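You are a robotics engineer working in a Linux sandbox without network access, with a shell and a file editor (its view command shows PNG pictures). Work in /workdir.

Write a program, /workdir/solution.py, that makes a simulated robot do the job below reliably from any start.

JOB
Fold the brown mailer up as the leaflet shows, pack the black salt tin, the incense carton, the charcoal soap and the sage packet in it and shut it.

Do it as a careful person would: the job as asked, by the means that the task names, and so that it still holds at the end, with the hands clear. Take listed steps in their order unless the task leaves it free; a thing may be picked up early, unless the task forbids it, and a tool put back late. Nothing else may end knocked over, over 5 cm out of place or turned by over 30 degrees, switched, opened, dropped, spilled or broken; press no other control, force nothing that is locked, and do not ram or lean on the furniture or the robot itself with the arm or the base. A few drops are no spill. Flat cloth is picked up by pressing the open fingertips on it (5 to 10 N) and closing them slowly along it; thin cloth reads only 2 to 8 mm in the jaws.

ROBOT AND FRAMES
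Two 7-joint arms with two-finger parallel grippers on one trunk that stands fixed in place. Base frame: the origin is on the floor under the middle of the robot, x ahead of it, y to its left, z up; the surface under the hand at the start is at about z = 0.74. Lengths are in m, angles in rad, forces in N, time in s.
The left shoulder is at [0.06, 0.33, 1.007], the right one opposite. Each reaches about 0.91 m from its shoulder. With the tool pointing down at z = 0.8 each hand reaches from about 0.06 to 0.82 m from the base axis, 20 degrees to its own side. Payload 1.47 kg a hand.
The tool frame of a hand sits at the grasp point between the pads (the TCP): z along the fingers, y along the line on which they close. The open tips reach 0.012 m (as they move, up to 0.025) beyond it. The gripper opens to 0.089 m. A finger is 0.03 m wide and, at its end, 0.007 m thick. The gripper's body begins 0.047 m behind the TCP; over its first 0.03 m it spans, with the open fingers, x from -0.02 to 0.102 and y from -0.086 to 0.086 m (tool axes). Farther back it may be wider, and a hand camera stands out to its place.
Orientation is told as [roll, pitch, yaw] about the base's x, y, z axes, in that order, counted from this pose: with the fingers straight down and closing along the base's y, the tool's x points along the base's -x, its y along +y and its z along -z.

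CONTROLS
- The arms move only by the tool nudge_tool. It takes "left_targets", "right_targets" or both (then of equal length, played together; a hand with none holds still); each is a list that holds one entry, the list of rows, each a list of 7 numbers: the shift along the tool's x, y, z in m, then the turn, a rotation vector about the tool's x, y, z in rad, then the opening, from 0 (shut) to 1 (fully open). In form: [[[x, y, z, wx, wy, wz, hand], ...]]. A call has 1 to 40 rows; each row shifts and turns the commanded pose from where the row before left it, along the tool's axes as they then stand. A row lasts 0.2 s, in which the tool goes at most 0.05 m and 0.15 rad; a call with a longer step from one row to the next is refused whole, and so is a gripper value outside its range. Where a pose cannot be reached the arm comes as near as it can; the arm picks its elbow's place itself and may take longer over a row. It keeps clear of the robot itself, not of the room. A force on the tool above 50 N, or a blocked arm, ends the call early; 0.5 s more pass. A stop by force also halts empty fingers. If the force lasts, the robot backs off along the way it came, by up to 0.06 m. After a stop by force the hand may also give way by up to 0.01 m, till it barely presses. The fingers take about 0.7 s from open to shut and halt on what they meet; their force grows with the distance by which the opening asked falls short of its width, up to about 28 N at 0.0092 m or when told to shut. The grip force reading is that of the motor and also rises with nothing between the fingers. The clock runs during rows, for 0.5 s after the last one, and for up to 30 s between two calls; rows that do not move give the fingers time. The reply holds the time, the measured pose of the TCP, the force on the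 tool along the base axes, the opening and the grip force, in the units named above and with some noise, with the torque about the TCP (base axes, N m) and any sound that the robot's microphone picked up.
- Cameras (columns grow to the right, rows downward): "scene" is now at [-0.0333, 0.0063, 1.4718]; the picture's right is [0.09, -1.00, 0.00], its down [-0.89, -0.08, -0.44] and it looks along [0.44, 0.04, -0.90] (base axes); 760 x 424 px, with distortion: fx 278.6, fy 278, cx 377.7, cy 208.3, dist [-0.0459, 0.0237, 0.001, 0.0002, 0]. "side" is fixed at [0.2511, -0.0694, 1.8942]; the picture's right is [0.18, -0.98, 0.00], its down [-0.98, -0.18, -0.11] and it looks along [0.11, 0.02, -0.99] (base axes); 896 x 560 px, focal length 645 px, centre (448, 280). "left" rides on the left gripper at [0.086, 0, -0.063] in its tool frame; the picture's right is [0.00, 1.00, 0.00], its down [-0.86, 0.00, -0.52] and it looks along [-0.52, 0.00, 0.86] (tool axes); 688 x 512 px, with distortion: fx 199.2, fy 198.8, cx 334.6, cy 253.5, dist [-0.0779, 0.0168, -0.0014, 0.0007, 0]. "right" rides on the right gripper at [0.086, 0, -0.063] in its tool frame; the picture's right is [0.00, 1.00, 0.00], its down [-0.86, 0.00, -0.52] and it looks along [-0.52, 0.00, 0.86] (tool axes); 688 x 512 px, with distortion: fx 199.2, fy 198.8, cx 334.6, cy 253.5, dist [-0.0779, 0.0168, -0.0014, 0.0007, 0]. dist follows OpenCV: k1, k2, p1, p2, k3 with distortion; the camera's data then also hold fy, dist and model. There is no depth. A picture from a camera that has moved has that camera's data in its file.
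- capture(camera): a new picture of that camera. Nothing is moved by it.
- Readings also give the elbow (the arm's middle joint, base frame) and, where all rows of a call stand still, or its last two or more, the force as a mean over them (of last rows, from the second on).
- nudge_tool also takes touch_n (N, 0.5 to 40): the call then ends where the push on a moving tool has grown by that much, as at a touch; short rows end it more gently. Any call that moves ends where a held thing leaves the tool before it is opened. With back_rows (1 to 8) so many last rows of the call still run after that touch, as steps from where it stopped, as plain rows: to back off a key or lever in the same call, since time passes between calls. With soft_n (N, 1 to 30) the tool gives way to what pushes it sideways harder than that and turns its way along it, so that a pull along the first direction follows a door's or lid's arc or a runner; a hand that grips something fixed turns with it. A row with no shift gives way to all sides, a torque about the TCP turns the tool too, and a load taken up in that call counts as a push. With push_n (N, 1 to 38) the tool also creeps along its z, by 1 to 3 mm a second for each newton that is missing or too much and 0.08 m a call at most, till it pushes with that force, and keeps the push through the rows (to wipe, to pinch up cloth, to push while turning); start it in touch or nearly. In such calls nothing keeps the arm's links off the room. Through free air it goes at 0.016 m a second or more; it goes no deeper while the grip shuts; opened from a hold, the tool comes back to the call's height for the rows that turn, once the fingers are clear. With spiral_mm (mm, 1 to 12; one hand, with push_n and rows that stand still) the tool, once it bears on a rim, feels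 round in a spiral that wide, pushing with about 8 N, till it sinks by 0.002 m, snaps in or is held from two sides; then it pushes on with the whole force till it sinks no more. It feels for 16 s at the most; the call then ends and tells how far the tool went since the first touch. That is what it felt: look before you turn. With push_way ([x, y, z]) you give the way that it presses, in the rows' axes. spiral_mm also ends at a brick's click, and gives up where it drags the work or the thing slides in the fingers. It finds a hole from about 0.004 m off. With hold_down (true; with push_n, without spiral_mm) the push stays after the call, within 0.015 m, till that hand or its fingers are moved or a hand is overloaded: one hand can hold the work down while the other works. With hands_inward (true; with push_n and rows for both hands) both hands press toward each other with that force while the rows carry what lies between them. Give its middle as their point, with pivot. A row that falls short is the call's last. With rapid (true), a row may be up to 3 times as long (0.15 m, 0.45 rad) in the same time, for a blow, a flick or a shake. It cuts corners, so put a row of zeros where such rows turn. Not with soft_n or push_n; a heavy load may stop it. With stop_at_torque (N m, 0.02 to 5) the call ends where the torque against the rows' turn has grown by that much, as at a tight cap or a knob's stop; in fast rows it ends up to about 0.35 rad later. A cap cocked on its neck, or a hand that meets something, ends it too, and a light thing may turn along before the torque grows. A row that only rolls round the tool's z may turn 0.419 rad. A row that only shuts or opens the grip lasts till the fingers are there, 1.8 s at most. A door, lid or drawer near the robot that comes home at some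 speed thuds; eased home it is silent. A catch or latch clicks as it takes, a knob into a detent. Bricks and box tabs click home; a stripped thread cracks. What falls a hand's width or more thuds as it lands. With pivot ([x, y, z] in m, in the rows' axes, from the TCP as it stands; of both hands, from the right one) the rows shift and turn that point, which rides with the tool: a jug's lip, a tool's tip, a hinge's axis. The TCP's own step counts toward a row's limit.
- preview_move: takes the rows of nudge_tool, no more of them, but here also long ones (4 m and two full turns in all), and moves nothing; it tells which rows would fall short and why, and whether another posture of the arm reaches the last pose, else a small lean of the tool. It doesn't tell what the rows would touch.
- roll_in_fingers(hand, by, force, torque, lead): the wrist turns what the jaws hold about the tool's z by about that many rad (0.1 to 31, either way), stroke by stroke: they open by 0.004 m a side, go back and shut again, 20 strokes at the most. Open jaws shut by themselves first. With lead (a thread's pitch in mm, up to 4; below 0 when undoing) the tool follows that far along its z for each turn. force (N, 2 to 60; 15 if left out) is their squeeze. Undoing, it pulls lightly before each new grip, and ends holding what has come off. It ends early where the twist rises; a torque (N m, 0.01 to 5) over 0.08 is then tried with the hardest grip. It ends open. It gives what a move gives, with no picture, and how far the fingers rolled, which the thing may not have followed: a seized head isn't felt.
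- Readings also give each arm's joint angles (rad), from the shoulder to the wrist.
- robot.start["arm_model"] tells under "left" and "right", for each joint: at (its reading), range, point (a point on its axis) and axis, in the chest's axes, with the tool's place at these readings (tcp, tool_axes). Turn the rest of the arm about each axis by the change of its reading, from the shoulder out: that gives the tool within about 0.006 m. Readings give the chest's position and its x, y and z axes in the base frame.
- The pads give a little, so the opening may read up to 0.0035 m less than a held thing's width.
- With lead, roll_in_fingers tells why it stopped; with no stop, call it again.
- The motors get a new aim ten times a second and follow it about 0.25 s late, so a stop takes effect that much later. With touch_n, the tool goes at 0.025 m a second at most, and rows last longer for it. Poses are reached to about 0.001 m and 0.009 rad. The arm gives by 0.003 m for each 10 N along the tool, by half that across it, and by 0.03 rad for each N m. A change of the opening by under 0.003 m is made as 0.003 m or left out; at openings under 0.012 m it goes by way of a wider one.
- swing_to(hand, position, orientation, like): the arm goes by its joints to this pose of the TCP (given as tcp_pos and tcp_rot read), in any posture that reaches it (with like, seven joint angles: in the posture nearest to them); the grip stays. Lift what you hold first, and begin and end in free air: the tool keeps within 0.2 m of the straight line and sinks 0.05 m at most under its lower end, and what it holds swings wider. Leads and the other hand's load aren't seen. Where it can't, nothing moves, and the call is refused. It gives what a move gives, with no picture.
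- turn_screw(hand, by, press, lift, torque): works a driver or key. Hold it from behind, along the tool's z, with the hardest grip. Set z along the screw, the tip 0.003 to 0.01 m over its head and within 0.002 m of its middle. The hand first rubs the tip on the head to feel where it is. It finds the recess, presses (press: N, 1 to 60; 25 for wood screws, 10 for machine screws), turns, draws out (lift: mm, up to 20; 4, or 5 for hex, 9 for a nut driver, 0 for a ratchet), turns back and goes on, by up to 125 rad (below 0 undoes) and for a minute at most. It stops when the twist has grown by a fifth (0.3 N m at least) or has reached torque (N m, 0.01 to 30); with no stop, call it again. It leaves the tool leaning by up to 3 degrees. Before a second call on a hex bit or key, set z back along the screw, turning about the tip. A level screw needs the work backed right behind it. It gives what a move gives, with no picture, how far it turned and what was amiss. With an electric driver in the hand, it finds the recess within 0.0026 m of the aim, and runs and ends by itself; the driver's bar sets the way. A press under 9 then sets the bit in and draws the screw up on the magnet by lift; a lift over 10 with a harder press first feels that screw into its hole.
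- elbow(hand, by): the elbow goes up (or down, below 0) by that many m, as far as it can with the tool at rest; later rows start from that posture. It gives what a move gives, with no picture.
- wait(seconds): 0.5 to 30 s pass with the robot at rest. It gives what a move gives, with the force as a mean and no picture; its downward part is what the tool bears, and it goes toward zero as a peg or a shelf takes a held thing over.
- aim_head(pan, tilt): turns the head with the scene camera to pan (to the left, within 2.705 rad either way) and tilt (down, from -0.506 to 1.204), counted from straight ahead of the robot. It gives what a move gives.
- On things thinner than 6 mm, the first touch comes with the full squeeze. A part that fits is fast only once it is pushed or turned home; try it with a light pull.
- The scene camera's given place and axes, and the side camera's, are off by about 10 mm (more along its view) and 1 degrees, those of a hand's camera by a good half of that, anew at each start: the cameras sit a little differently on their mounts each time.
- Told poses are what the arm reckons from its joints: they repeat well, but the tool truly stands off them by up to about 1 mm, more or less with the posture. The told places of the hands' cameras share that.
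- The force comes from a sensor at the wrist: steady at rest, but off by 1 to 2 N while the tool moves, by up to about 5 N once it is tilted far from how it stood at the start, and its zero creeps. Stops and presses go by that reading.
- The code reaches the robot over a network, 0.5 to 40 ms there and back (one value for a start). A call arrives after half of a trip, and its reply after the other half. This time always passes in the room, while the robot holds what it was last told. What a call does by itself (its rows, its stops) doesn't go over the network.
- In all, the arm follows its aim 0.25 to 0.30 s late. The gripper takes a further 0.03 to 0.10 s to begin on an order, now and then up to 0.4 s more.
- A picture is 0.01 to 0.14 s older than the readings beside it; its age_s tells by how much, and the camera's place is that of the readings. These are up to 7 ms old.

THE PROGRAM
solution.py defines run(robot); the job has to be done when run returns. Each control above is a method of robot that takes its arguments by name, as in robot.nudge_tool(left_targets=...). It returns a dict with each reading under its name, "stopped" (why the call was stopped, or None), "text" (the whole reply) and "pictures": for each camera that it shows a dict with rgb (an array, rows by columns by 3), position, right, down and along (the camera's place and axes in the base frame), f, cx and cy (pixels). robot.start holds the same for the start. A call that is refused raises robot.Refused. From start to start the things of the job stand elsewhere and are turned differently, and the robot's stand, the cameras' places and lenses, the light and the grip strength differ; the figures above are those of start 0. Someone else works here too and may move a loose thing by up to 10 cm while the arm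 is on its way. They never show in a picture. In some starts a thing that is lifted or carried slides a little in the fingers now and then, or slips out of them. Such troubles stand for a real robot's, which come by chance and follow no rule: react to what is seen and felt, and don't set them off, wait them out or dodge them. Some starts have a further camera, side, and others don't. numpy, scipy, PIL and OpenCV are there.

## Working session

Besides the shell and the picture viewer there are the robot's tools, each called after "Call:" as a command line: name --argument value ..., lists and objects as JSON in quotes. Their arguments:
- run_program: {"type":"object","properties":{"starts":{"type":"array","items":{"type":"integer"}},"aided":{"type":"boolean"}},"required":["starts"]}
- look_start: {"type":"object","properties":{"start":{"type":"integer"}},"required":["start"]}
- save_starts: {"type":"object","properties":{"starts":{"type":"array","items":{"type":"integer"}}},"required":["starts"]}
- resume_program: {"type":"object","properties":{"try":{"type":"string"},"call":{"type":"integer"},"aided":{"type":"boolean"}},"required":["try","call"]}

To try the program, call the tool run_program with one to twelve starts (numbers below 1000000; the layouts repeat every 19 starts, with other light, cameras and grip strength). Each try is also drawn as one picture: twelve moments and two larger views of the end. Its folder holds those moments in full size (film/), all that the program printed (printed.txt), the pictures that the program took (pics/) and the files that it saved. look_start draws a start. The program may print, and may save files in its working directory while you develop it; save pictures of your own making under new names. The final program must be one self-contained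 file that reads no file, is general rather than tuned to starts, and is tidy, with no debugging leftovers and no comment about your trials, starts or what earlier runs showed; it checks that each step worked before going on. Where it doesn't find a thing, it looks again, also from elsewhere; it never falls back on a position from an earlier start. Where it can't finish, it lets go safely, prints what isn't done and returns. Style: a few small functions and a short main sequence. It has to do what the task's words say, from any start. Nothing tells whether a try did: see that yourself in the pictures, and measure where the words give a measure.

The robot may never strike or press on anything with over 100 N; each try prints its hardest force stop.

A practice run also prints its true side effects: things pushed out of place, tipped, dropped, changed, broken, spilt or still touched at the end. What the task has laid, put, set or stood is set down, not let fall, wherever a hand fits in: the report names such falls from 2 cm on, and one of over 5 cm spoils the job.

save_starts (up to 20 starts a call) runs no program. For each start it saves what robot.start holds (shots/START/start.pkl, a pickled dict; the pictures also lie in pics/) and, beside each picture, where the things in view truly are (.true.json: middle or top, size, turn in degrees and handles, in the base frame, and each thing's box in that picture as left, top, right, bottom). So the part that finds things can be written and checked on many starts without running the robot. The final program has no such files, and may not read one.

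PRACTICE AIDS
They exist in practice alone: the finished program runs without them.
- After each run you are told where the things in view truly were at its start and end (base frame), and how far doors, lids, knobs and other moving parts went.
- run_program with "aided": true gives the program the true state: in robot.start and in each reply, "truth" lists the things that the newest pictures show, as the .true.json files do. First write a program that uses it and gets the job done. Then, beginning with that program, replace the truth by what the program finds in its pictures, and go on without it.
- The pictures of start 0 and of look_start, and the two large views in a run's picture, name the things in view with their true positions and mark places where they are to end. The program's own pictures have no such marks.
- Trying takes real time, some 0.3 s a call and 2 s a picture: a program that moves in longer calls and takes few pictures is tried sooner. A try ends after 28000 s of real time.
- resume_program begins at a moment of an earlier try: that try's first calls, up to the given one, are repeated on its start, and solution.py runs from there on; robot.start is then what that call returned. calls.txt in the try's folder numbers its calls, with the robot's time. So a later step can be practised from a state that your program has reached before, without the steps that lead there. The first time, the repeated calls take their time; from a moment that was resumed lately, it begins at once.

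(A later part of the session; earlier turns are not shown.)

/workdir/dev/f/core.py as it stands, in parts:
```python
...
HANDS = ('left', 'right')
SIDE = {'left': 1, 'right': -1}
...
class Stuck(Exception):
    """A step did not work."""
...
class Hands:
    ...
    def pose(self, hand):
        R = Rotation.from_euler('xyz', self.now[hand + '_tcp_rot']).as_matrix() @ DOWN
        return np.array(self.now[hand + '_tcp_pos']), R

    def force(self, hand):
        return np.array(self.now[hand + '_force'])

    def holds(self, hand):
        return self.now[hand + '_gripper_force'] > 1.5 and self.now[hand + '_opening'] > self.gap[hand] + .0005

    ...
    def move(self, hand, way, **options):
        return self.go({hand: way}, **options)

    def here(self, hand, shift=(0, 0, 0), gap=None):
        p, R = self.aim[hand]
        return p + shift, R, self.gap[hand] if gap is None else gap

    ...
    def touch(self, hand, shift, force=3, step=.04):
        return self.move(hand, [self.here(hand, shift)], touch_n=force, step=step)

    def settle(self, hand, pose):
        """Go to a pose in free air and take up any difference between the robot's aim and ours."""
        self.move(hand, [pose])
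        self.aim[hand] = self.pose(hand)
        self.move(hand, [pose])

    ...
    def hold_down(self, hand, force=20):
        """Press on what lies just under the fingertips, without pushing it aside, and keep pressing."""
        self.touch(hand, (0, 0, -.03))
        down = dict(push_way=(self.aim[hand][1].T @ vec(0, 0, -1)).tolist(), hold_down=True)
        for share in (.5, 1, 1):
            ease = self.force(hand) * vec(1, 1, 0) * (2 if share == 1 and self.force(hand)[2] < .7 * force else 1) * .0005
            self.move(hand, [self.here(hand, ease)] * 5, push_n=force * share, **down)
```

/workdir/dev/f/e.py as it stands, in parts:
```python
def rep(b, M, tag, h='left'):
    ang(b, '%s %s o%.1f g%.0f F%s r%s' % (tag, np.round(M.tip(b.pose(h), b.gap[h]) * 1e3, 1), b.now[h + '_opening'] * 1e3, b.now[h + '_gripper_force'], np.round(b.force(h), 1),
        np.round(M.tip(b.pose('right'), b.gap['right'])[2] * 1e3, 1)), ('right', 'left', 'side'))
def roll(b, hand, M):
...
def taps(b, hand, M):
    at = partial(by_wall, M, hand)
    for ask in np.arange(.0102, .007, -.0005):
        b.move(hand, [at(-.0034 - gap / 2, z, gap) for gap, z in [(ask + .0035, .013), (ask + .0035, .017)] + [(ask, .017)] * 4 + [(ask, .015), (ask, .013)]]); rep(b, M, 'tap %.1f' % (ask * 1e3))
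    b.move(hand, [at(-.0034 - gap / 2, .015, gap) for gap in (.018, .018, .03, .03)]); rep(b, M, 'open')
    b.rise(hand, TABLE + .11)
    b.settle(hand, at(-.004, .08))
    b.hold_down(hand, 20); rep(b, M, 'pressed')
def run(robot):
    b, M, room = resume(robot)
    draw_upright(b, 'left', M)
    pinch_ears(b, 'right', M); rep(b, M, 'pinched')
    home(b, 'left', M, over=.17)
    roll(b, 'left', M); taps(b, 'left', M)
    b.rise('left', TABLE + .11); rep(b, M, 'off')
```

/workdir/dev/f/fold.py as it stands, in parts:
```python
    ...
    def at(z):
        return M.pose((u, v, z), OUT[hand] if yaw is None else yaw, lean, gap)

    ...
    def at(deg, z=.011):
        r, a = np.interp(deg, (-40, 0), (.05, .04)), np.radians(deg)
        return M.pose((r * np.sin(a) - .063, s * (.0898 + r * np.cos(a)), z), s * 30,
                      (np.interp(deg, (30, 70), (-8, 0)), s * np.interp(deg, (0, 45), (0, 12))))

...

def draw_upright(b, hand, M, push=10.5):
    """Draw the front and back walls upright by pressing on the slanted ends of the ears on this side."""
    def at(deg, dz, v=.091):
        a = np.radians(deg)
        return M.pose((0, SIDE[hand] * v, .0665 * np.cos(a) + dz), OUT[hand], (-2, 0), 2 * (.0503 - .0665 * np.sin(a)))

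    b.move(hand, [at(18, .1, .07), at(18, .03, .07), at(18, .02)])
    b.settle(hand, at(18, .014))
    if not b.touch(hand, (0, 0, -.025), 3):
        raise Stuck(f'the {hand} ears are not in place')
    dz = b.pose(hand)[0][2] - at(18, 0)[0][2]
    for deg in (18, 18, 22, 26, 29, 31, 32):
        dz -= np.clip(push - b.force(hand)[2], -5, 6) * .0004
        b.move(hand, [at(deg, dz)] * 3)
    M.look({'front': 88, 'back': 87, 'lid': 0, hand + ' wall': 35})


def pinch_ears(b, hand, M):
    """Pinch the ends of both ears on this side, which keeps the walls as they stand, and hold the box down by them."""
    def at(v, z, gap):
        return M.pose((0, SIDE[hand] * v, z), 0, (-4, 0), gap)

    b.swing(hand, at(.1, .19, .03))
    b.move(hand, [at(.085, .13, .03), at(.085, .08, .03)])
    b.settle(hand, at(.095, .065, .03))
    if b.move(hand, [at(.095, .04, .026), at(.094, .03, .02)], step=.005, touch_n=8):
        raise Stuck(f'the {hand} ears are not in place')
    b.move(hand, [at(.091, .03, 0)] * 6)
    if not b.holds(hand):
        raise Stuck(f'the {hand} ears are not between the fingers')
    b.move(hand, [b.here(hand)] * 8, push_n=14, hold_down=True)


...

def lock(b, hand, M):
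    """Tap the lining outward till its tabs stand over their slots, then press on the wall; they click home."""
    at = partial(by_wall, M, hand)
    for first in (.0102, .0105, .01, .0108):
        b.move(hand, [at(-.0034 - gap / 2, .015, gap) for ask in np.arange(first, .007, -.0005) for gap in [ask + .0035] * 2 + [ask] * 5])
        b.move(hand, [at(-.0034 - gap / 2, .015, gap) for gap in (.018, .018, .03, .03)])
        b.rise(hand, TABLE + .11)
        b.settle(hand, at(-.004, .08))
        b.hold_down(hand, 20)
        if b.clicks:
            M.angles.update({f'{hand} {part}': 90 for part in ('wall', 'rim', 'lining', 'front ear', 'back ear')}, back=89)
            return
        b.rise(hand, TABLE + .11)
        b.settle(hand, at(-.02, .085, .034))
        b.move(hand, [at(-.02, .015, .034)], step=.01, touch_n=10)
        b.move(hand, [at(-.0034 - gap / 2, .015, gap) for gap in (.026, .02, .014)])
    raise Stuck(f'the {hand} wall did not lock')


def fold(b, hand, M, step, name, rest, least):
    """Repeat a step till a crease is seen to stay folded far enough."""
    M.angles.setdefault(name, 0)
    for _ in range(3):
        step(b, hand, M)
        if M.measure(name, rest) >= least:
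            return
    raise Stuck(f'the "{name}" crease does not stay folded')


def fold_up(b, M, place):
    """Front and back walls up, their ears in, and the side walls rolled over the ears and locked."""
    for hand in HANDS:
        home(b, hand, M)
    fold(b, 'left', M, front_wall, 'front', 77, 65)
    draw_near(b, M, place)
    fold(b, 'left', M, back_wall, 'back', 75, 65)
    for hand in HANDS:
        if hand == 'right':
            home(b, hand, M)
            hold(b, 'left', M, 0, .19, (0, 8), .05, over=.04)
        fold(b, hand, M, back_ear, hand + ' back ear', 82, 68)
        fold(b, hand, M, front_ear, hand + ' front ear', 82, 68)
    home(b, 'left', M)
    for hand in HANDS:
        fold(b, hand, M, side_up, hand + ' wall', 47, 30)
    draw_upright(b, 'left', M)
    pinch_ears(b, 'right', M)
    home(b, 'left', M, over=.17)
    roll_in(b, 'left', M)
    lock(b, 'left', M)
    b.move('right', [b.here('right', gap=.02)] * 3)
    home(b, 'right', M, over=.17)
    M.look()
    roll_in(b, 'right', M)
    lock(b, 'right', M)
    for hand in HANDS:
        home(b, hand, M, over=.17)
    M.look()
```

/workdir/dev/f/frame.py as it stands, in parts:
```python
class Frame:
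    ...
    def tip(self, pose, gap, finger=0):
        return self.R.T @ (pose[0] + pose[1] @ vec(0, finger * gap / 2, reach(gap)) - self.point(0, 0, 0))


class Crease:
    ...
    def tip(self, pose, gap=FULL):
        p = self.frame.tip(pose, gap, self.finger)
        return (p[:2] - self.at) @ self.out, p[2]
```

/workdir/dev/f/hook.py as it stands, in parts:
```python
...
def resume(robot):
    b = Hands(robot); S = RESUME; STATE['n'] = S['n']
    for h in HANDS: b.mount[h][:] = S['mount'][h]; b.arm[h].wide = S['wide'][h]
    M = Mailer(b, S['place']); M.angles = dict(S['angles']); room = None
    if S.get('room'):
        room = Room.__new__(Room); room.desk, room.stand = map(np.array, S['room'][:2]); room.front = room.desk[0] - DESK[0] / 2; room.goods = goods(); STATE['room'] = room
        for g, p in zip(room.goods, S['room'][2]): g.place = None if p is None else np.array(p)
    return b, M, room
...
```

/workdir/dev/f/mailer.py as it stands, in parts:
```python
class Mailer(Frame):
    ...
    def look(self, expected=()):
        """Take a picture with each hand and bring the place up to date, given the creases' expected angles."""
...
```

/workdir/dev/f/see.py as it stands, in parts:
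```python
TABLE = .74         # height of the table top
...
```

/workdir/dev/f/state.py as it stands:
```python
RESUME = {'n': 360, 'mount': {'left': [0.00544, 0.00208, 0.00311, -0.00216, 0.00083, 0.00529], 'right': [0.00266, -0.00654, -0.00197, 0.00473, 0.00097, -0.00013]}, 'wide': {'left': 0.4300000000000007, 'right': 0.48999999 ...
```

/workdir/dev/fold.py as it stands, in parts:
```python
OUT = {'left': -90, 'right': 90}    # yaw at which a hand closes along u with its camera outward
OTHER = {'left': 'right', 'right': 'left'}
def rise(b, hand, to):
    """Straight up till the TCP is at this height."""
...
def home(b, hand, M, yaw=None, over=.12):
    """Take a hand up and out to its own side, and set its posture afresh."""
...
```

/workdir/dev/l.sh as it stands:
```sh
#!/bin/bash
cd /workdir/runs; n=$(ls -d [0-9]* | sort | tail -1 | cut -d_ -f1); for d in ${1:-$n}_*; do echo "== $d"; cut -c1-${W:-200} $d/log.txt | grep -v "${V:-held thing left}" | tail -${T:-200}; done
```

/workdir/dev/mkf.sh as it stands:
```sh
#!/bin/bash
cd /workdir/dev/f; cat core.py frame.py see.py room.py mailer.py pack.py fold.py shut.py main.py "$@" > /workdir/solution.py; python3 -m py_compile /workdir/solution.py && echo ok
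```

```bash
cd /workdir && dev/l.sh
```

```text
== 097_start9
373 draw_upright e[-0.1 -0.3 -0.1] back=87/87 front=89/88 lbe=83/82 lfe=83/82 ll=12/17 lr=13/8 lw=34/35 tuck=10/9
385 pinched [ 1.1 89.  49. ] o31.6 g0 F[-0.4  0.1  7.9] r29.9 [ 0.391  0.032 -1.   ] back=87.7 front=88.9 lbe=82.9 lfe=83.3 ll=11.6 lr=13.3 lw=33.8 rbe=89.9 rfe=89.9 rl=8.1 rr=16.2 rw=42.8
397 up [ -8.4 105.   79.5] o0.0 g19 F[-0.4  1.2  0. ] r28.4  back=88.3 front=90.6 lfe=89.2 ll=14.4 lr=17.4 lw=84.6 lg=-1.4
401 rim [-7.  75.4 66.1] o0.0 g19 F[-0.1  2.9  4.7] r28.1  front=91.1 lbe=90.0 lfe=90.0 ll=19.3 lr=78.2 lw=90.4
406 bend [-6.8 86.4 52.1] o20.9 g3 F[-0.4  2.1  7.6] r27.3  back=88.9 lbe=89.4 ll=39.0 lr=98.5 lw=88.7
410 down [-7.6 81.4  8. ] o31.6 g1 F[-0.7 -0.4  0. ] r27.2  ll=61.9
414 close [-7.8 86.4 15. ] o18.1 g12 F[ 0.3 -2.4 -2. ] r27.2  ll=96.6 lr=74.8
419 tap 10.2 [-7.2 91.1 13.8] o10.4 g1 F[1.1 3.7 0.6] r26.8  back=89.4 ll=109.4 lr=69.3 lw=89.9 rbe=89.5 rfe=89.6
423 tap 9.7 [-8.  90.7 14.1] o10.4 g2 F[-0.3  4.1  2.1] r26.8  
427 tap 9.2 [-7.4 91.1 13.8] o9.7 g6 F[ 0.1  4.3 -0.1] r26.7 [ 0.393  0.033 -1.   ] ll=110.6
431 tap 8.7 [-7.7 90.4 14.2] o10.4 g4 F[0.1 2.3 1.2] r26.6  ll=109.6
435 tap 8.2 [-8.1 90.6 14. ] o9.2 g5 F[-0.1  4.4  1.6] r26.5  ll=110.6
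439 tap 7.7 [-7.6 90.7 16. ] o9.2 g10 F[-2.1  5.3  7.2] r26.4  
443 tap 7.2 [-8.  90.7 15.7] o9.2 g10 F[-1.6  4.9  5.1] r26.5  
447 open [-7.3 90.  15.4] o30.0 g0 F[ 0.6 -0.1 -0.6] r26.5  back=90.0 ll=97.6 lw=89.2
457 pressed [-7.  89.1 65.3] o0.0 g18 F[-1.3  0.  20.7] r26.1  front=91.7 lbe=86.8 lfe=87.9 ll=66.3 lr=53.6 lw=50.0
462 off [-11.5  92.7  86. ] o0.0 g19 F[ 0.2  1.1 -0.7] r25.7  front=92.3
```

```bash
cd /workdir && python3 - <<'E'
p='dev/f/core.py'; s=open(p).read()
s=s.replace('''        """Press on what lies just under the fingertips, without pushing it aside, and keep pressing."""
        self.touch(hand, (0, 0, -.03))
''','''        self.touch(hand, (0, 0, -.03))
        self.press(hand, force)

    def press(self, hand, force):
        """Press down on what the fingers touch, without pushing it aside, and keep pressing."""
''')
open(p,'w').write(s)
p='dev/f/fold.py'; s=open(p).read()
s=s.replace("b.move(hand, [b.here(hand)] * 8, push_n=14, hold_down=True)","b.press(hand, 10)")
open(p,'w').write(s)
s=open('dev/f/e.py').read()
s=s.replace("""        b.move(hand, [at(-.0034 - gap / 2, z, gap) for gap, z in [(ask + .0035, .013), (ask + .0035, .017)] + [(ask, .017)] * 4 + [(ask, .015), (ask, .013)]]); rep(b, M, 'tap %.1f' % (ask * 1e3))
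""","""        b.move(hand, [at(-.0034 - gap / 2, .015, gap) for gap in [ask + .0035] * 2 + [ask] * 5]); rep(b, M, 'tap %.1f' % (ask * 1e3))
""").replace("np.round(M.tip(b.pose('right'), b.gap['right'])[2] * 1e3, 1))","np.round(np.r_[M.tip(b.pose('right'), b.gap['right'])[2] * 1e3, b.force('right')], 1))")
open('dev/f/e.py','w').write(s)
E
dev/mkf.sh hook.py state.py e.py
```

```text
ok
```

Call:
resume_program --try "095_start9" --call 360 --aided true

```text
start 9: the program ran to its end; ended at 656 s after 102 calls; force stops 0; side effects: order box right front ear is still touched; order box right back ear is still touched; picture: runs/098_start9/film.png
truly, at the start (base frame, m): brown mailer middle [0.398, 0.009, 0.741], turned -92.0 degrees; black salt tin middle [0.326, 0.359, 0.749], turned -58.0 degrees; brown mailer inside top [0.402, 0.009, 0.743], turned -92.0 degrees; incense carton middle [0.258, 0.19, 0.749], turned 6.0 degrees; charcoal soap middle [0.264, -0.26, 0.749], turned 136.0 degrees; sage packet middle [0.381, -0.389, 0.749], turned 146.0 degrees; leaflet middle [0.625, -0.392, 0.873], turned -91.0 degrees; brown mailer left outer wall middle [0.402, 0.134, 0.741], turned to -0.0 degrees (shut 90.0, open 0.0); brown mailer left back ear middle [0.489, 0.121, 0.741], turned to 0.0 degrees (shut 90.0, open 0.0); brown mailer left wall top middle [0.404, 0.169, 0.741], turned to 0.0 degrees (shut 90.0, open 0.0); brown mailer left inner wall middle [0.405, 0.203, 0.741], turned to 0.0 degrees (shut 90.0, open 0.0); brown mailer right lid wing middle [0.569, -0.103, 0.741], turned to 0.0 degrees (shut 90.0, open 0.0); brown mailer right back ear middle [0.48, -0.109, 0.741], turned to 0.0 degrees (shut 90.0, open 0.0);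 brown mailer left front ear middle [0.315, 0.127, 0.741], turned to -0.0 degrees (shut 90.0, open 0.0); brown mailer back wall middle [0.486, 0.006, 0.741], turned to -0.0 degrees (shut 90.0, open 0.0); brown mailer left lid wing middle [0.576, 0.108, 0.741], turned to 0.0 degrees (shut 90.0, open 0.0)
truly, at the end (base frame, m): brown mailer middle [0.392, 0.032, 0.742], turned -91.0 degrees; black salt tin middle [0.526, 0.438, 0.75], turned -48.0 degrees; brown mailer inside top [0.396, 0.032, 0.743], turned -91.0 degrees; incense carton middle [0.407, 0.443, 0.749], turned 59.0 degrees; charcoal soap middle [0.264, -0.26, 0.749], turned 136.0 degrees; sage packet middle [0.381, -0.389, 0.749], turned 146.0 degrees; brown mailer right front ear middle [0.359, -0.057, 0.771], turned to 89.8 degrees (shut 90.0, open 0.0); brown mailer right back ear middle [0.422, -0.058, 0.772], turned to 89.7 degrees (shut 90.0, open 0.0); brown mailer right outer wall middle [0.39, -0.084, 0.763], turned to 42.8 degrees (shut 90.0, open 0.0); brown mailer left wall top middle [0.394, 0.122, 0.804], turned to 91.7 degrees (shut 90.0, open 0.0); brown mailer right wall top middle [0.389, -0.109, 0.787], turned to 16.2 degrees (shut 90.0, open 0.0); brown mailer right inner wall middle [0.389, -0.123, 0.819], turned to 8.0 degrees (shut 90.0, open 0.0); brown mailer left lid wing middle [0.452, 0.136, 0.86], turned to -1.4 degrees (shut 90.0, open 0.0); brown mailer left inner wall middle [0.394, 0.119, 0.773], turned to 87.7 degrees (shut 90.0, open 0.0); brown mailer left outer wall middle [0.394, 0.126, 0.773], turned to 89.6 degrees (shut 90.0, open 0.0); brown mailer left front ear middle [0.363, 0.123, 0.771], turned to 89.5 degrees (shut 90.0, open 0.0)
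truly, parts that move: brown mailer left outer wall turns from 90 (shut) to 0 (open) degrees: -0 at the start, -0 to 90.4 on the way, 89.6 at the end; brown mailer left back ear turns from 90 (shut) to 0 (open) degrees: 0 at the start, 0 to 90 on the way, 89.8 at the end; brown mailer left wall top turns from 90 (shut) to 0 (open) degrees: 0 at the start, 0 to 98.5 on the way, 91.7 at the end; brown mailer left inner wall turns from 90 (shut) to 0 (open) degrees: 0 at the start, 0 to 105.3 on the way, 87.7 at the end; brown mailer right lid wing turns from 90 (shut) to 0 (open) degrees: 0 at the start, -0.6 to 0 on the way, -0.6 at the end; brown mailer right back ear turns from 90 (shut) to 0 (open) degrees: 0 at the start, 0 to 90.4 on the way, 89.7 at the end; brown mailer left front ear turns from 90 (shut) to 0 (open) degrees: -0 at the start, -0 to 90 on the way, 89.5 at the end; brown mailer back wall turns from 90 (shut) to 0 (open) degrees: -0 at the start, -0 to 87.9 on the way, 87.9 at the end
```

```bash
cd /workdir && dev/l.sh
```

```text
== 098_start9
373 draw_upright e[-0.1 -0.3 -0.1] back=87/87 front=89/88 lbe=83/82 lfe=83/82 ll=12/17 lr=13/8 lw=34/35 tuck=10/9
387 pinched [ 1.1 89.  49. ] o31.6 g0 F[-0.5  0.   8.1] r[29.9 -1.5 -0.4 10. ] [ 0.391  0.032 -1.   ] back=87.7 front=88.9 lbe=82.9 lfe=83.3 ll=11.6 lr=13.3 lw=34.1 rbe=89.8 rfe=89.9 rl=8.1 rr=16.2 rw
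398 up [ -8.3 105.5  78.6] o0.0 g19 F[0.1 1.4 0.2] r[29.5 -1.2 -0.2  9.2]  front=89.4 lfe=89.1 ll=14.9 lr=17.8 lw=84.3 lg=-1.4
402 rim [-7.7 75.7 66.2] o0.0 g19 F[0.4 2.8 4.6] r[29.4 -1.4 -1.4 10.3]  back=88.3 lbe=90.0 lfe=90.0 ll=19.8 lr=77.1 lw=90.4 rbe=90.2
407 bend [-8.1 87.3 52.1] o20.4 g4 F[-1.4  3.1  8.3] r[29.4 -1.  -0.9  9.3]  lfe=89.4 ll=40.9 lr=98.5 lw=88.7
411 down [-8.6 81.3  8.1] o32.1 g0 F[0.  0.  0.4] r[29.3 -1.1 -0.9  9.6]  front=90.0 ll=61.1
415 close [-8.4 87.1 14.2] o16.0 g9 F[ 0.6  0.1 -1.8] r[29.3 -0.8 -1.6  9.2]  ll=100.4 lr=72.6
419 tap 10.2 [-8.2 91.2 14.2] o9.7 g11 F[ 0.3  3.2 -2.6] r[29.1  0.3 -0.6  9.1]  ll=105.3 lr=74.9 rbe=89.7 rfe=89.8
423 tap 9.7 [-7.9 90.7 14.6] o10.4 g1 F[ 0.1  3.1 -0.6] r[29.   0.3 -0.3  9.1]  ll=99.5 lr=79.8
  #424 taps: heard: click, click
427 tap 9.2 [-8.1 90.8 14.9] o9.9 g2 F[ 0.5  3.3 -0.5] r[29.   0.4 -0.4  8.9]  lr=80.5
431 tap 8.7 [-8.3 91.  14.8] o9.7 g2 F[ 0.4  3.4 -0.2] r[28.6  0.4 -0.3  9.5]  lr=81.5
435 tap 8.2 [-8.3 90.9 14.8] o9.7 g13 F[ 0.7  3.2 -0.4] r[28.5  0.5 -0.4  9.3]  ll=98.1 lr=82.3
439 tap 7.7 [-7.8 90.6 14.8] o9.7 g4 F[-0.4  3.2 -0.4] r[28.4  0.3 -0.5  8.9]  ll=97.3 lr=83.1
443 tap 7.2 [-7.7 90.6 15. ] o9.7 g6 F[ 0.3  3.3 -0.3] r[28.4  0.3 -0.5  9.2]  back=88.9
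447 open [-7.6 89.2 15.1] o30.0 g0 F[ 0.2  0.7 -0.7] r[28.3  0.6 -0.4  9.2]  front=90.6 ll=95.7
457 pressed [-7.7 87.8 65.3] o0.0 g18 F[-0.3  0.7 19. ] r[28.   0.5 -0.1  8.8]  ll=88.5 lr=91.9 lw=90.3
462 off [-12.4  91.2  86.4] o0.0 g19 F[ 0.2  0.8 -0.7] r[28.   0.5 -0.2  8.8]  ll=87.7 lw=89.6
```

```bash
cd /workdir && sed -i 's/b.press(hand, 10)/b.press(hand, 6)/; s/for deg in (18, 18, 22, 26, 29, 31, 32):/for deg in (18, 18, 22, 25, 28, 30):/; s/push=10.5/push=10/' dev/f/fold.py && dev/mkf.sh hook.py state.py e.py
```

```text
ok
```

Call:
resume_program --try "095_start9" --call 360 --aided true

```text
start 9: the program ran to its end; ended at 656 s after 103 calls; force stops 0; side effects: order box right front ear is still touched; order box right back ear is still touched; picture: runs/099_start9/film.png
truly, at the start (base frame, m): brown mailer middle [0.398, 0.009, 0.741], turned -92.0 degrees; black salt tin middle [0.326, 0.359, 0.749], turned -58.0 degrees; brown mailer inside top [0.402, 0.009, 0.743], turned -92.0 degrees; incense carton middle [0.258, 0.19, 0.749], turned 6.0 degrees; charcoal soap middle [0.264, -0.26, 0.749], turned 136.0 degrees; sage packet middle [0.381, -0.389, 0.749], turned 146.0 degrees; leaflet middle [0.625, -0.392, 0.873], turned -91.0 degrees; brown mailer left outer wall middle [0.402, 0.134, 0.741], turned to -0.0 degrees (shut 90.0, open 0.0); brown mailer left back ear middle [0.489, 0.121, 0.741], turned to 0.0 degrees (shut 90.0, open 0.0); brown mailer left wall top middle [0.404, 0.169, 0.741], turned to 0.0 degrees (shut 90.0, open 0.0); brown mailer left inner wall middle [0.405, 0.203, 0.741], turned to 0.0 degrees (shut 90.0, open 0.0); brown mailer right lid wing middle [0.569, -0.103, 0.741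], turned to 0.0 degrees (shut 90.0, open 0.0); brown mailer right back ear middle [0.48, -0.109, 0.741], turned to 0.0 degrees (shut 90.0, open 0.0); brown mailer left front ear middle [0.315, 0.127, 0.741], turned to -0.0 degrees (shut 90.0, open 0.0); brown mailer back wall middle [0.486, 0.006, 0.741], turned to -0.0 degrees (shut 90.0, open 0.0); brown mailer left lid wing middle [0.576, 0.108, 0.741], turned to 0.0 degrees (shut 90.0, open 0.0)
truly, at the end (base frame, m): brown mailer middle [0.392, 0.031, 0.741], turned -91.0 degrees; black salt tin middle [0.526, 0.438, 0.75], turned -48.0 degrees; brown mailer inside top [0.396, 0.031, 0.743], turned -91.0 degrees; incense carton middle [0.407, 0.443, 0.749], turned 59.0 degrees; charcoal soap middle [0.264, -0.26, 0.749], turned 136.0 degrees; sage packet middle [0.381, -0.389, 0.749], turned 146.0 degrees; brown mailer right front ear middle [0.358, -0.058, 0.772], turned to 90.4 degrees (shut 90.0, open 0.0); brown mailer right outer wall middle [0.389, -0.085, 0.763], turned to 43.8 degrees (shut 90.0, open 0.0); brown mailer right back ear middle [0.422, -0.059, 0.772], turned to 90.4 degrees (shut 90.0, open 0.0); brown mailer left wall top middle [0.393, 0.122, 0.805], turned to 89.4 degrees (shut 90.0, open 0.0); brown mailer right wall top middle [0.389, -0.109, 0.788], turned to 16.2 degrees (shut 90.0, open 0.0); brown mailer right inner wall middle [0.388, -0.122, 0.82], turned to 8.0 degrees (shut 90.0, open 0.0); brown mailer left lid wing middle [0.452, 0.135, 0.86], turned to -1.4 degrees (shut 90.0, open 0.0); brown mailer left inner wall middle [0.393, 0.118, 0.774], turned to 90.0 degrees (shut 90.0, open 0.0); brown mailer left outer wall middle [0.393, 0.125, 0.773], turned to 89.6 degrees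 (shut 90.0, open 0.0); brown mailer left front ear middle [0.362, 0.122, 0.772], turned to 89.5 degrees (shut 90.0, open 0.0)
truly, parts that move: brown mailer left outer wall turns from 90 (shut) to 0 (open) degrees: -0 at the start, -0 to 90.4 on the way, 89.6 at the end; brown mailer left back ear turns from 90 (shut) to 0 (open) degrees: 0 at the start, 0 to 90 on the way, 90 at the end; brown mailer left wall top turns from 90 (shut) to 0 (open) degrees: 0 at the start, 0 to 98.2 on the way, 89.4 at the end; brown mailer left inner wall turns from 90 (shut) to 0 (open) degrees: 0 at the start, 0 to 105.8 on the way, 90 at the end; brown mailer right lid wing turns from 90 (shut) to 0 (open) degrees: 0 at the start, -0.6 to 0 on the way, -0.6 at the end; brown mailer right back ear turns from 90 (shut) to 0 (open) degrees: 0 at the start, 0 to 90.5 on the way, 90.4 at the end; brown mailer left front ear turns from 90 (shut) to 0 (open) degrees: -0 at the start, -0 to 90 on the way, 89.5 at the end; brown mailer back wall turns from 90 (shut) to 0 (open) degrees: -0 at the start, -0 to 87.6 on the way, 87.6 at the end
```

```bash
cd /workdir && dev/l.sh
```

```text
== 099_start9
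372 draw_upright e[-0.1 -0.6 -0.1] back=87/87 front=88/88 lbe=82/82 lfe=84/82 ll=12/17 lr=13/8 lw=39/35 tuck=10/9
386 pinched [ 1.5 89.5 52.9] o33.2 g0 F[-0.4  0.5  8.1] r[30.  -1.9 -1.   6.8] [ 0.391  0.032 -1.   ] back=87.1 front=88.9 lbe=82.3 lfe=84.0 ll=11.7 lr=13.3 lw=39.2 rbe=90.1 rfe=90.2 rl=8.1 rr=16.2 rw
398 up [ -8.1 104.8  78.3] o0.0 g18 F[-0.4  1.5 -0.4] r[29.6  0.1 -0.4  6. ]  back=87.7 lfe=89.1 ll=14.5 lr=17.2 lw=85.2 lg=-1.4
402 rim [-7.  75.6 65.6] o0.0 g19 F[-0.2  2.9  5.4] r[29.7 -0.3 -2.   6.9]  front=89.4 lbe=90.0 lfe=90.0 ll=19.0 lr=80.8 lw=90.4 rbe=90.5 rfe=90.5
407 bend [-8.5 86.7 48.6] o19.6 g4 F[0.2 1.3 1.6] r[29.5 -0.1 -1.   6. ]  lbe=89.4 lfe=89.4 ll=51.9 lr=97.5 lw=88.8
411 down [-8.5 81.2  8. ] o31.2 g1 F[ 0.6 -0.8 -0.5] r[29.4  0.2 -0.9  5.8]  back=88.3 ll=62.0 lr=98.2
415 close [-8.8 87.1 13.7] o16.0 g6 F[ 0.1  0.3 -2.2] r[29.3  0.  -1.5  5.5]  ll=100.5 lr=72.6
419 tap 10.2 [-8.2 90.6 14. ] o9.7 g5 F[ 0.4  2.9 -2.7] r[29.2 -0.2 -1.2  6.5]  ll=105.7 lr=74.4
423 tap 9.7 [-7.9 90.3 14.4] o10.4 g0 F[ 0.3  1.9 -0.1] r[28.9  0.4 -0.3  5.8]  ll=99.8 lr=79.4
  #424 taps: heard: click, click
427 tap 9.2 [-8.2 90.5 14.5] o9.7 g1 F[-0.1  2.4 -0.6] r[28.8  0.4 -0.5  5. ]  lr=80.3
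432 tap 8.7 [-8.4 90.3 14.9] o9.7 g2 F[ 0.   1.2 -0.7] r[28.8  0.2 -0.8  5.1]  front=90.0 ll=98.1 lr=82.0
436 tap 8.2 [-8.3 90.4 15.2] o9.7 g12 F[ 0.3  1.4 -0.6] r[28.7  0.3 -0.7  5.6]  lr=82.7
440 tap 7.7 [-8.5 90.3 15.3] o9.7 g4 F[ 0.   1.7 -0.6] r[28.6  0.  -0.7  5.4]  ll=96.9 lr=83.5
444 tap 7.2 [-7.9 89.9 15.5] o9.7 g6 F[-0.4  1.4 -0.3] r[28.6  0.2 -1.   4.8]  
448 open [-8.2 89.9 14.7] o30.0 g0 F[ 0.2  0.7 -0.4] r[28.5  0.1 -0.9  5.5]  ll=95.5
458 pressed [-7.7 88.  65.4] o0.0 g18 F[-0.3  1.4 19.3] r[28.3 -1.6 -1.1  7.2]  back=88.9 ll=90.1 lr=89.6 lw=90.4
463 off [-12.2  90.8  85.5] o0.0 g19 F[ 0.3  0.8 -0.6] r[28.3 -1.2 -1.8  5.4]  lw=89.6
```

```bash
cd /workdir && python3 - <<'E'
p='dev/f/fold.py'; s=open(p).read()
s=s.replace("return M.pose((0, SIDE[hand] * v, .0665 * np.cos(a) + dz), OUT[hand]","return M.pose(((18 - deg) * .0002, SIDE[hand] * v, .0665 * np.cos(a) + dz), OUT[hand]")
open(p,'w').write(s)
E
dev/mkf.sh hook.py state.py e.py
```

```text
ok
```

Call:
resume_program --try "095_start9" --call 360 --aided true

```text
start 9: the program ran to its end; ended at 656 s after 102 calls; force stops 0; side effects: order box right front ear is still touched; order box right back ear is still touched; picture: runs/100_start9/film.png
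truly, at the start (base frame, m): brown mailer middle [0.398, 0.009, 0.741], turned -92.0 degrees; black salt tin middle [0.326, 0.359, 0.749], turned -58.0 degrees; brown mailer inside top [0.402, 0.009, 0.743], turned -92.0 degrees; incense carton middle [0.258, 0.19, 0.749], turned 6.0 degrees; charcoal soap middle [0.264, -0.26, 0.749], turned 136.0 degrees; sage packet middle [0.381, -0.389, 0.749], turned 146.0 degrees; leaflet middle [0.625, -0.392, 0.873], turned -91.0 degrees; brown mailer left outer wall middle [0.402, 0.134, 0.741], turned to -0.0 degrees (shut 90.0, open 0.0); brown mailer left back ear middle [0.489, 0.121, 0.741], turned to 0.0 degrees (shut 90.0, open 0.0); brown mailer left wall top middle [0.404, 0.169, 0.741], turned to 0.0 degrees (shut 90.0, open 0.0); brown mailer left inner wall middle [0.405, 0.203, 0.741], turned to 0.0 degrees (shut 90.0, open 0.0); brown mailer right lid wing middle [0.569, -0.103, 0.741], turned to 0.0 degrees (shut 90.0, open 0.0); brown mailer right back ear middle [0.48, -0.109, 0.741], turned to 0.0 degrees (shut 90.0, open 0.0); brown mailer left front ear middle [0.315, 0.127, 0.741], turned to -0.0 degrees (shut 90.0, open 0.0); brown mailer back wall middle [0.486, 0.006, 0.741], turned to -0.0 degrees (shut 90.0, open 0.0); brown mailer left lid wing middle [0.576, 0.108, 0.741], turned to 0.0 degrees (shut 90.0, open 0.0)
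truly, at the end (base frame, m): brown mailer middle [0.392, 0.031, 0.742], turned -91.0 degrees; black salt tin middle [0.526, 0.438, 0.75], turned -48.0 degrees; brown mailer inside top [0.396, 0.031, 0.743], turned -91.0 degrees; incense carton middle [0.407, 0.443, 0.749], turned 59.0 degrees; charcoal soap middle [0.264, -0.26, 0.749], turned 136.0 degrees; sage packet middle [0.381, -0.389, 0.749], turned 146.0 degrees; brown mailer right front ear middle [0.359, -0.058, 0.772], turned to 90.0 degrees (shut 90.0, open 0.0); brown mailer right back ear middle [0.422, -0.059, 0.772], turned to 90.0 degrees (shut 90.0, open 0.0); brown mailer right outer wall middle [0.39, -0.086, 0.762], turned to 40.6 degrees (shut 90.0, open 0.0); brown mailer left wall top middle [0.394, 0.121, 0.805], turned to 86.5 degrees (shut 90.0, open 0.0); brown mailer right wall top middle [0.39, -0.112, 0.785], turned to 16.0 degrees (shut 90.0, open 0.0); brown mailer right inner wall middle [0.389, -0.127, 0.816], turned to 7.9 degrees (shut 90.0, open 0.0); brown mailer left lid wing middle [0.451, 0.135, 0.86], turned to -1.4 degrees (shut 90.0, open 0.0); brown mailer left inner wall middle [0.394, 0.117, 0.774], turned to 92.8 degrees (shut 90.0, open 0.0); brown mailer left outer wall middle [0.394, 0.124, 0.773], turned to 89.6 degrees (shut 90.0, open 0.0); brown mailer left front ear middle [0.362, 0.122, 0.772], turned to 89.5 degrees (shut 90.0, open 0.0)
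truly, parts that move: brown mailer left outer wall turns from 90 (shut) to 0 (open) degrees: -0 at the start, -0 to 90.4 on the way, 89.6 at the end; brown mailer left back ear turns from 90 (shut) to 0 (open) degrees: 0 at the start, 0 to 90.1 on the way, 89.6 at the end; brown mailer left wall top turns from 90 (shut) to 0 (open) degrees: 0 at the start, 0 to 98.5 on the way, 86.5 at the end; brown mailer left inner wall turns from 90 (shut) to 0 (open) degrees: 0 at the start, 0 to 109.6 on the way, 92.8 at the end; brown mailer right lid wing turns from 90 (shut) to 0 (open) degrees: 0 at the start, -0.6 to 0 on the way, -0.6 at the end; brown mailer right back ear turns from 90 (shut) to 0 (open) degrees: 0 at the start, 0 to 90.9 on the way, 90 at the end; brown mailer left front ear turns from 90 (shut) to 0 (open) degrees: -0 at the start, -0 to 90.1 on the way, 89.5 at the end; brown mailer back wall turns from 90 (shut) to 0 (open) degrees: -0 at the start, -0 to 88 on the way, 88 at the end
```

```bash
cd /workdir && dev/l.sh
```

```text
== 100_start9
372 draw_upright e[-0.1 -0.7 -0. ] back=88/87 front=89/88 lbe=83/82 lfe=84/82 ll=12/17 lr=13/8 lw=40/35 tuck=10/9
386 pinched [-0.6 89.2 52.5] o33.2 g0 F[-0.3 -0.2  8.1] r[29.9 -0.5 -0.2  7.6] [ 0.392  0.032 -1.   ] back=87.7 front=88.9 lbe=82.7 lfe=83.9 ll=11.7 lr=13.4 lw=38.6 rbe=89.6 rfe=89.7 rl=7.9 rr=16.0 rw
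397 up [ -8.4 105.   78.6] o0.0 g17 F[0.2 1.3 0. ] r[29.6 -0.2  0.   5.6]  back=88.3 lfe=89.0 ll=15.0 lr=17.9 lw=84.0 lg=-1.4
401 rim [-7.2 76.2 66.8] o0.0 g17 F[-0.8  3.5  6.2] r[29.4  0.1 -2.7  6.4] [ 0.392  0.029 -1.   ] front=89.4 lbe=90.1 lfe=90.1 ll=17.5 lr=78.3 lw=90.4 rbe=90.9 rfe=90.9
406 bend [-6.9 85.1 52.9] o20.0 g2 F[-0.5  0.1  8. ] r[29.3  0.2 -2.   5.6]  lbe=89.5 lfe=89.4 ll=39.9 lr=98.5 lw=88.6
410 down [-7.9 80.9  8.7] o32.1 g1 F[ 0.4 -0.7  0.8] r[29.2 -0.4 -2.1  6.5]  ll=62.7
414 close [-8.2 87.  14.6] o15.3 g6 F[ 0.3  0.1 -2. ] r[28.8  0.6 -1.2  5. ] [ 0.392  0.031 -1.   ] ll=102.3 lr=71.6
419 tap 10.2 [-8.4 89.7 15. ] o10.4 g2 F[ 0.3  0.5 -0.6] r[28.6  0.5 -0.4  5.4]  ll=109.6 lr=69.3 rbe=89.7 rfe=89.7
423 tap 9.7 [-8.5 89.7 15. ] o10.4 g0 F[ 0.2  0.4 -0.5] r[28.6  0.4 -0.2  5.1]  
427 tap 9.2 [-8.6 89.7 15.1] o10.4 g3 F[ 0.1  0.6 -0.6] r[28.5  0.6 -0.5  4.6]  back=88.9
431 tap 8.7 [-8.3 89.8 15. ] o10.4 g4 F[ 0.2  1.  -0.6] r[28.5  1.4 -1.1  5.5]  
435 tap 8.2 [-8.5 90.  15. ] o9.2 g10 F[-0.2  2.1 -0.6] r[28.4  0.1 -0.5  6. ]  lr=70.9
439 tap 7.7 [-8.5 89.9 15.2] o9.7 g4 F[ 0.2  1.7 -0.5] r[28.4 -0.2 -0.7  5.5]  front=90.0 ll=103.7 lr=76.5
443 tap 7.2 [-8.6 89.8 15.4] o9.7 g6 F[ 0.3  1.4 -0.5] r[28.3  0.2 -0.7  5.5]  ll=102.2 lr=78.0
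447 open [-7.7 89.8 15.7] o30.0 g0 F[ 0.1  0.7 -0.5] r[28.3  0.2 -0.8  5.4]  ll=101.1
  #451 taps/hold_down/touch: heard: click, click
457 pressed [-8.2 89.  65.6] o0.0 g18 F[ 0.1  0.1 20. ] r[28.   0.2 -0.8  5.1]  ll=92.9 lr=87.5
462 off [-13.1  92.4  85.8] o0.0 g20 F[ 0.   0.1 -0.4] r[28.   0.1 -1.1  5.6]  lr=86.5
```

```bash
cd /workdir && python3 - <<'E'
p='dev/f/fold.py'; s=open(p).read()
s=s.replace("return M.pose(((18 - deg) * .0002, SIDE[hand] * v,","return M.pose(((18 - deg) * .0001, SIDE[hand] * v,")
i=s.index('def lock('); j=s.index('def fold(')
s=s[:i]+'''def release(b, hand):
    b.move(hand, [(*b.pose(hand), .02)] * 3)


def lock(b, hand, M):
    """Tap the lining outward till its tabs click into their slots, then press the wall home and keep pressing."""
    at = partial(by_wall, M, hand)
    for failed, first in enumerate((.0102, .0105, .0108, .01, .0104)):
        if failed == 3 and b.holds(OTHER[hand]):
            release(b, OTHER[hand])     # lets the front and back walls give, in case the rim has caught on them
        b.move(hand, [at(-.0034 - gap / 2, .015, gap) for ask in np.arange(first, .007, -.0005) for gap in [ask + .0035] * 2 + [ask] * 5])
        if b.clicks:
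            break
    b.move(hand, [at(-.0034 - gap / 2, .015, gap) for gap in (.018, .018, .03, .03)])
    b.rise(hand, TABLE + .11)
    b.settle(hand, at(-.004, .08))
    b.hold_down(hand, 20)
    if not b.clicks:
        raise Stuck(f'the {hand} wall did not lock')
    M.angles.update({f'{hand} {part}': 90 for part in ('wall', 'rim', 'lining', 'front ear', 'back ear')}, front=90, back=89)


'''+s[j:]
s=s.replace("    b.move('right', [b.here('right', gap=.02)] * 3)\n","    release(b, 'right')\n")
open(p,'w').write(s)
s=open('dev/f/e.py').read()
i=s.index('def run(')
s=s[:i]+'''def run(robot):
    b, M, room = resume(robot)
    draw_upright(b, 'left', M)
    pinch_ears(b, 'right', M)
    b.move('right', [b.here('right')] * 8, push_n=16, hold_down=True); rep(b, M, 'pinched')
    home(b, 'left', M, over=.17)
    roll(b, 'left', M)
    hand = 'left'; at = partial(by_wall, M, hand)
    for failed, first in enumerate((.0102, .0105, .0108, .01, .0104)):
        if failed == 3 and b.holds(OTHER[hand]):
            release(b, OTHER[hand]); rep(b, M, 'released')
        b.move(hand, [at(-.0034 - gap / 2, .015, gap) for ask in np.arange(first, .007, -.0005) for gap in [ask + .0035] * 2 + [ask] * 5]); rep(b, M, 'ladder')
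        if b.clicks:
            break
    b.move(hand, [at(-.0034 - gap / 2, .015, gap) for gap in (.018, .018, .03, .03)])
    b.rise(hand, TABLE + .11)
    b.settle(hand, at(-.004, .08))
    b.hold_down(hand, 20); rep(b, M, 'pressed')
    M.angles.update({f'{hand} {part}': 90 for part in ('wall', 'rim', 'lining', 'front ear', 'back ear')}, front=90, back=89)
    release(b, 'right')
    home(b, 'right', M, over=.17)
    M.look()
    roll(b, 'right', M)
    lock(b, 'right', M); rep(b, M, 'locked')
    for hand in HANDS:
        home(b, hand, M, over=.17)
    M.look(); rep(b, M, 'end')
'''
open('dev/f/e.py','w').write(s)
E
dev/mkf.sh hook.py state.py e.py
```

```text
ok
```

Call:
resume_program --try "095_start9" --call 360 --aided true

```text
start 9: the program crashed; ended at 1165 s after 148 calls; force stops 0; side effects: order box is still touched; order box left inner is still touched; order box right front ear is still touched; picture: runs/101_start9/film.png
truly, at the start (base frame, m): brown mailer middle [0.398, 0.009, 0.741], turned -92.0 degrees; black salt tin middle [0.326, 0.359, 0.749], turned -58.0 degrees; brown mailer inside top [0.402, 0.009, 0.743], turned -92.0 degrees; incense carton middle [0.258, 0.19, 0.749], turned 6.0 degrees; charcoal soap middle [0.264, -0.26, 0.749], turned 136.0 degrees; sage packet middle [0.381, -0.389, 0.749], turned 146.0 degrees; leaflet middle [0.625, -0.392, 0.873], turned -91.0 degrees; brown mailer left outer wall middle [0.402, 0.134, 0.741], turned to -0.0 degrees (shut 90.0, open 0.0); brown mailer left back ear middle [0.489, 0.121, 0.741], turned to 0.0 degrees (shut 90.0, open 0.0); brown mailer left wall top middle [0.404, 0.169, 0.741], turned to 0.0 degrees (shut 90.0, open 0.0); brown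 mailer left inner wall middle [0.405, 0.203, 0.741], turned to 0.0 degrees (shut 90.0, open 0.0); brown mailer right lid wing middle [0.569, -0.103, 0.741], turned to 0.0 degrees (shut 90.0, open 0.0); brown mailer right back ear middle [0.48, -0.109, 0.741], turned to 0.0 degrees (shut 90.0, open 0.0); brown mailer left front ear middle [0.315, 0.127, 0.741], turned to -0.0 degrees (shut 90.0, open 0.0); brown mailer back wall middle [0.486, 0.006, 0.741], turned to -0.0 degrees (shut 90.0, open 0.0); brown mailer left lid wing middle [0.576, 0.108, 0.741], turned to 0.0 degrees (shut 90.0, open 0.0)
truly, at the end (base frame, m): brown mailer middle [0.392, 0.036, 0.741], turned -90.0 degrees; black salt tin middle [0.526, 0.438, 0.75], turned -48.0 degrees; brown mailer inside top [0.396, 0.036, 0.743], turned -90.0 degrees; incense carton middle [0.407, 0.443, 0.749], turned 59.0 degrees; charcoal soap middle [0.264, -0.26, 0.749], turned 136.0 degrees; sage packet middle [0.381, -0.389, 0.749], turned 146.0 degrees; brown mailer left inner wall middle [0.392, 0.124, 0.804], turned to 33.8 degrees (shut 90.0, open 0.0); brown mailer right front ear middle [0.358, -0.062, 0.773], turned to 70.7 degrees (shut 90.0, open 0.0); brown mailer right back ear middle [0.426, -0.058, 0.774], turned to 81.3 degrees (shut 90.0, open 0.0); brown mailer right outer wall middle [0.392, -0.088, 0.748], turned to 11.1 degrees (shut 90.0, open 0.0); brown mailer left wall top middle [0.392, 0.157, 0.799], turned to 79.4 degrees (shut 90.0, open 0.0); brown mailer left front ear middle [0.359, 0.124, 0.773], turned to 93.2 degrees (shut 90.0, open 0.0); brown mailer left outer wall middle [0.392, 0.145, 0.769], turned to 60.9 degrees (shut 90.0, open 0.0); brown mailer left back ear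 middle [0.426, 0.121, 0.774], turned to 101.9 degrees (shut 90.0, open 0.0); brown mailer right wall top middle [0.392, -0.122, 0.755], turned to 15.5 degrees (shut 90.0, open 0.0); brown mailer left lid wing middle [0.459, 0.141, 0.859], turned to -1.2 degrees (shut 90.0, open 0.0)
truly, parts that move: brown mailer left outer wall turns from 90 (shut) to 0 (open) degrees: -0 at the start, -0 to 90.4 on the way, 60.9 at the end; brown mailer left back ear turns from 90 (shut) to 0 (open) degrees: 0 at the start, 0 to 102.5 on the way, 101.9 at the end; brown mailer left wall top turns from 90 (shut) to 0 (open) degrees: 0 at the start, 0 to 100.2 on the way, 79.4 at the end; brown mailer left inner wall turns from 90 (shut) to 0 (open) degrees: 0 at the start, 0 to 34.7 on the way, 33.8 at the end; brown mailer right lid wing turns from 90 (shut) to 0 (open) degrees: 0 at the start, -0.6 to 0 on the way, -0.6 at the end; brown mailer right back ear turns from 90 (shut) to 0 (open) degrees: 0 at the start, 0 to 90.8 on the way, 81.3 at the end; brown mailer left front ear turns from 90 (shut) to 0 (open) degrees: -0 at the start, -0 to 93.2 on the way, 93.2 at the end; brown mailer back wall turns from 90 (shut) to 0 (open) degrees: -0 at the start, -0 to 90 on the way, 79 at the end
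Traceback (most recent call last):
  File "solution.py", line 1495, in run
    lock(b, 'right', M); rep(b, M, 'locked')
    ~~~~^^^^^^^^^^^^^^^
  File "solution.py", line 1152, in lock
    raise Stuck(f'the {hand} wall did not lock')
<run_path>.Stuck: the right wall did not lock
```

```bash
cd /workdir && dev/l.sh | sed -e 's/ r\[[^]]*\]//'
```

```text
== 101_start9
372 draw_upright e[-0.3 -1.   0.1] back=87/87 front=89/88 lbe=83/82 lfe=84/82 ll=12/17 lr=13/8 lw=38/35 lid=-3/0 tuck=10/9
387 pinched [ 1.1 89.6 52.7] o33.6 g0 F[0.  0.4 7.8] [ 0.391  0.032 -1.   ] back=88.3 front=89.4 lbe=83.1 lfe=84.0 ll=11.6 lr=13.3 lw=36.4 rbe=90.8 rfe=90.8 rl=8.0 rr=16.2 rw=43
399 up [ -8.3 105.6  78.2] o0.0 g19 F[0.2 1.4 0. ]  back=90.0 front=92.3 lfe=89.4 ll=14.9 lr=17.9 lw=85.0 lg=-1.4
403 rim [-7.4 76.6 67.6] o0.0 g18 F[-1.8  5.6 11. ]  lbe=89.9 lfe=90.0 ll=23.9 lr=68.4 lw=90.3
408 bend [-8.1 85.2 64.8] o22.8 g13 F[-13.4   7.5  39. ]  back=90.6 ll=15.8 lr=76.8 lw=88.6
412 down [-5.7 84.4 16.1] o40.5 g11 F[-1.3  9.9 20. ]  front=91.1 lbe=90.0 ll=34.4 lr=100.2 lw=90.4
416 close [-7.1 85.6 16.1] o40.5 g11 F[ 2.5 -5.8  2. ]  lr=99.0
421 ladder [-7.3 88.2 17.4] o39.2 g10 F[ 0.7 -3.2  5. ] [0.391 0.034 0.   ] back=91.1 lr=98.2 lw=88.5
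426 ladder [-7.1 88.7 17.9] o39.2 g11 F[ 0.3 -1.1  7.3]  ll=33.0
431 ladder [-6.9 88.8 18.2] o38.8 g11 F[ 0.  -0.7  7.7]  ll=31.7
435 released [-6.8 88.8 18.2] o38.8 g11 F[-0.2 -0.5  7.9]  rbe=81.3 rfe=83.6 rr=15.5 rw=-0.0
440 ladder [-6.7 89.2 18.5] o38.8 g10 F[ 0.3 -0.2  7.4]  back=90.6 front=90.5 ll=29.6
445 ladder [-6.4 89.5 18.7] o38.4 g10 F[-0.2  1.3  8. ] [0.392 0.036 0.   ] back=87.1 front=89.1 ll=28.5
457 pressed [-7.2 85.2 70. ] o0.0 g18 F[-1.4 -1.3 19.6]  back=76.1 front=79.0 lbe=90.9 lfe=83.6 ll=31.7 lr=75.8 lw=61.5 rw=3.2
464  e[-1.7 11.6 -0.3] back=78/89 front=80/90 lbe=95/90 lfe=86/90 ll=34/90 lr=75/90 lw=62/90 lid=-0/0
473 up [-5.6 69.4 68.3] o0.0 g18 F[-1.1 -1.6 19.5]  back=79.6 front=82.0 lbe=97.4 lfe=87.2 ll=33.7 lr=76.4 rw=11.0 rg=-0.6
477 rim [-5.5 69.6 67.6] o0.0 g18 F[-0.8 -1.2 19.1]  back=80.8 front=82.9 lbe=98.1
482 bend [-5.3 68.9 66.9] o0.0 g18 F[-0.8 -1.2 19.3]  back=82.0 front=84.2 lbe=101.2 lfe=89.4 lr=77.9 rfe=101.8
486 down [-5.3 69.1 66.6] o0.0 g18 F[-0.5 -1.2 18.8]  back=83.1 rfe=98.9
490 close [-5.3 69.1 66.4] o0.0 g18 F[-1.3 -1.3 20.3]  rfe=102.9
```

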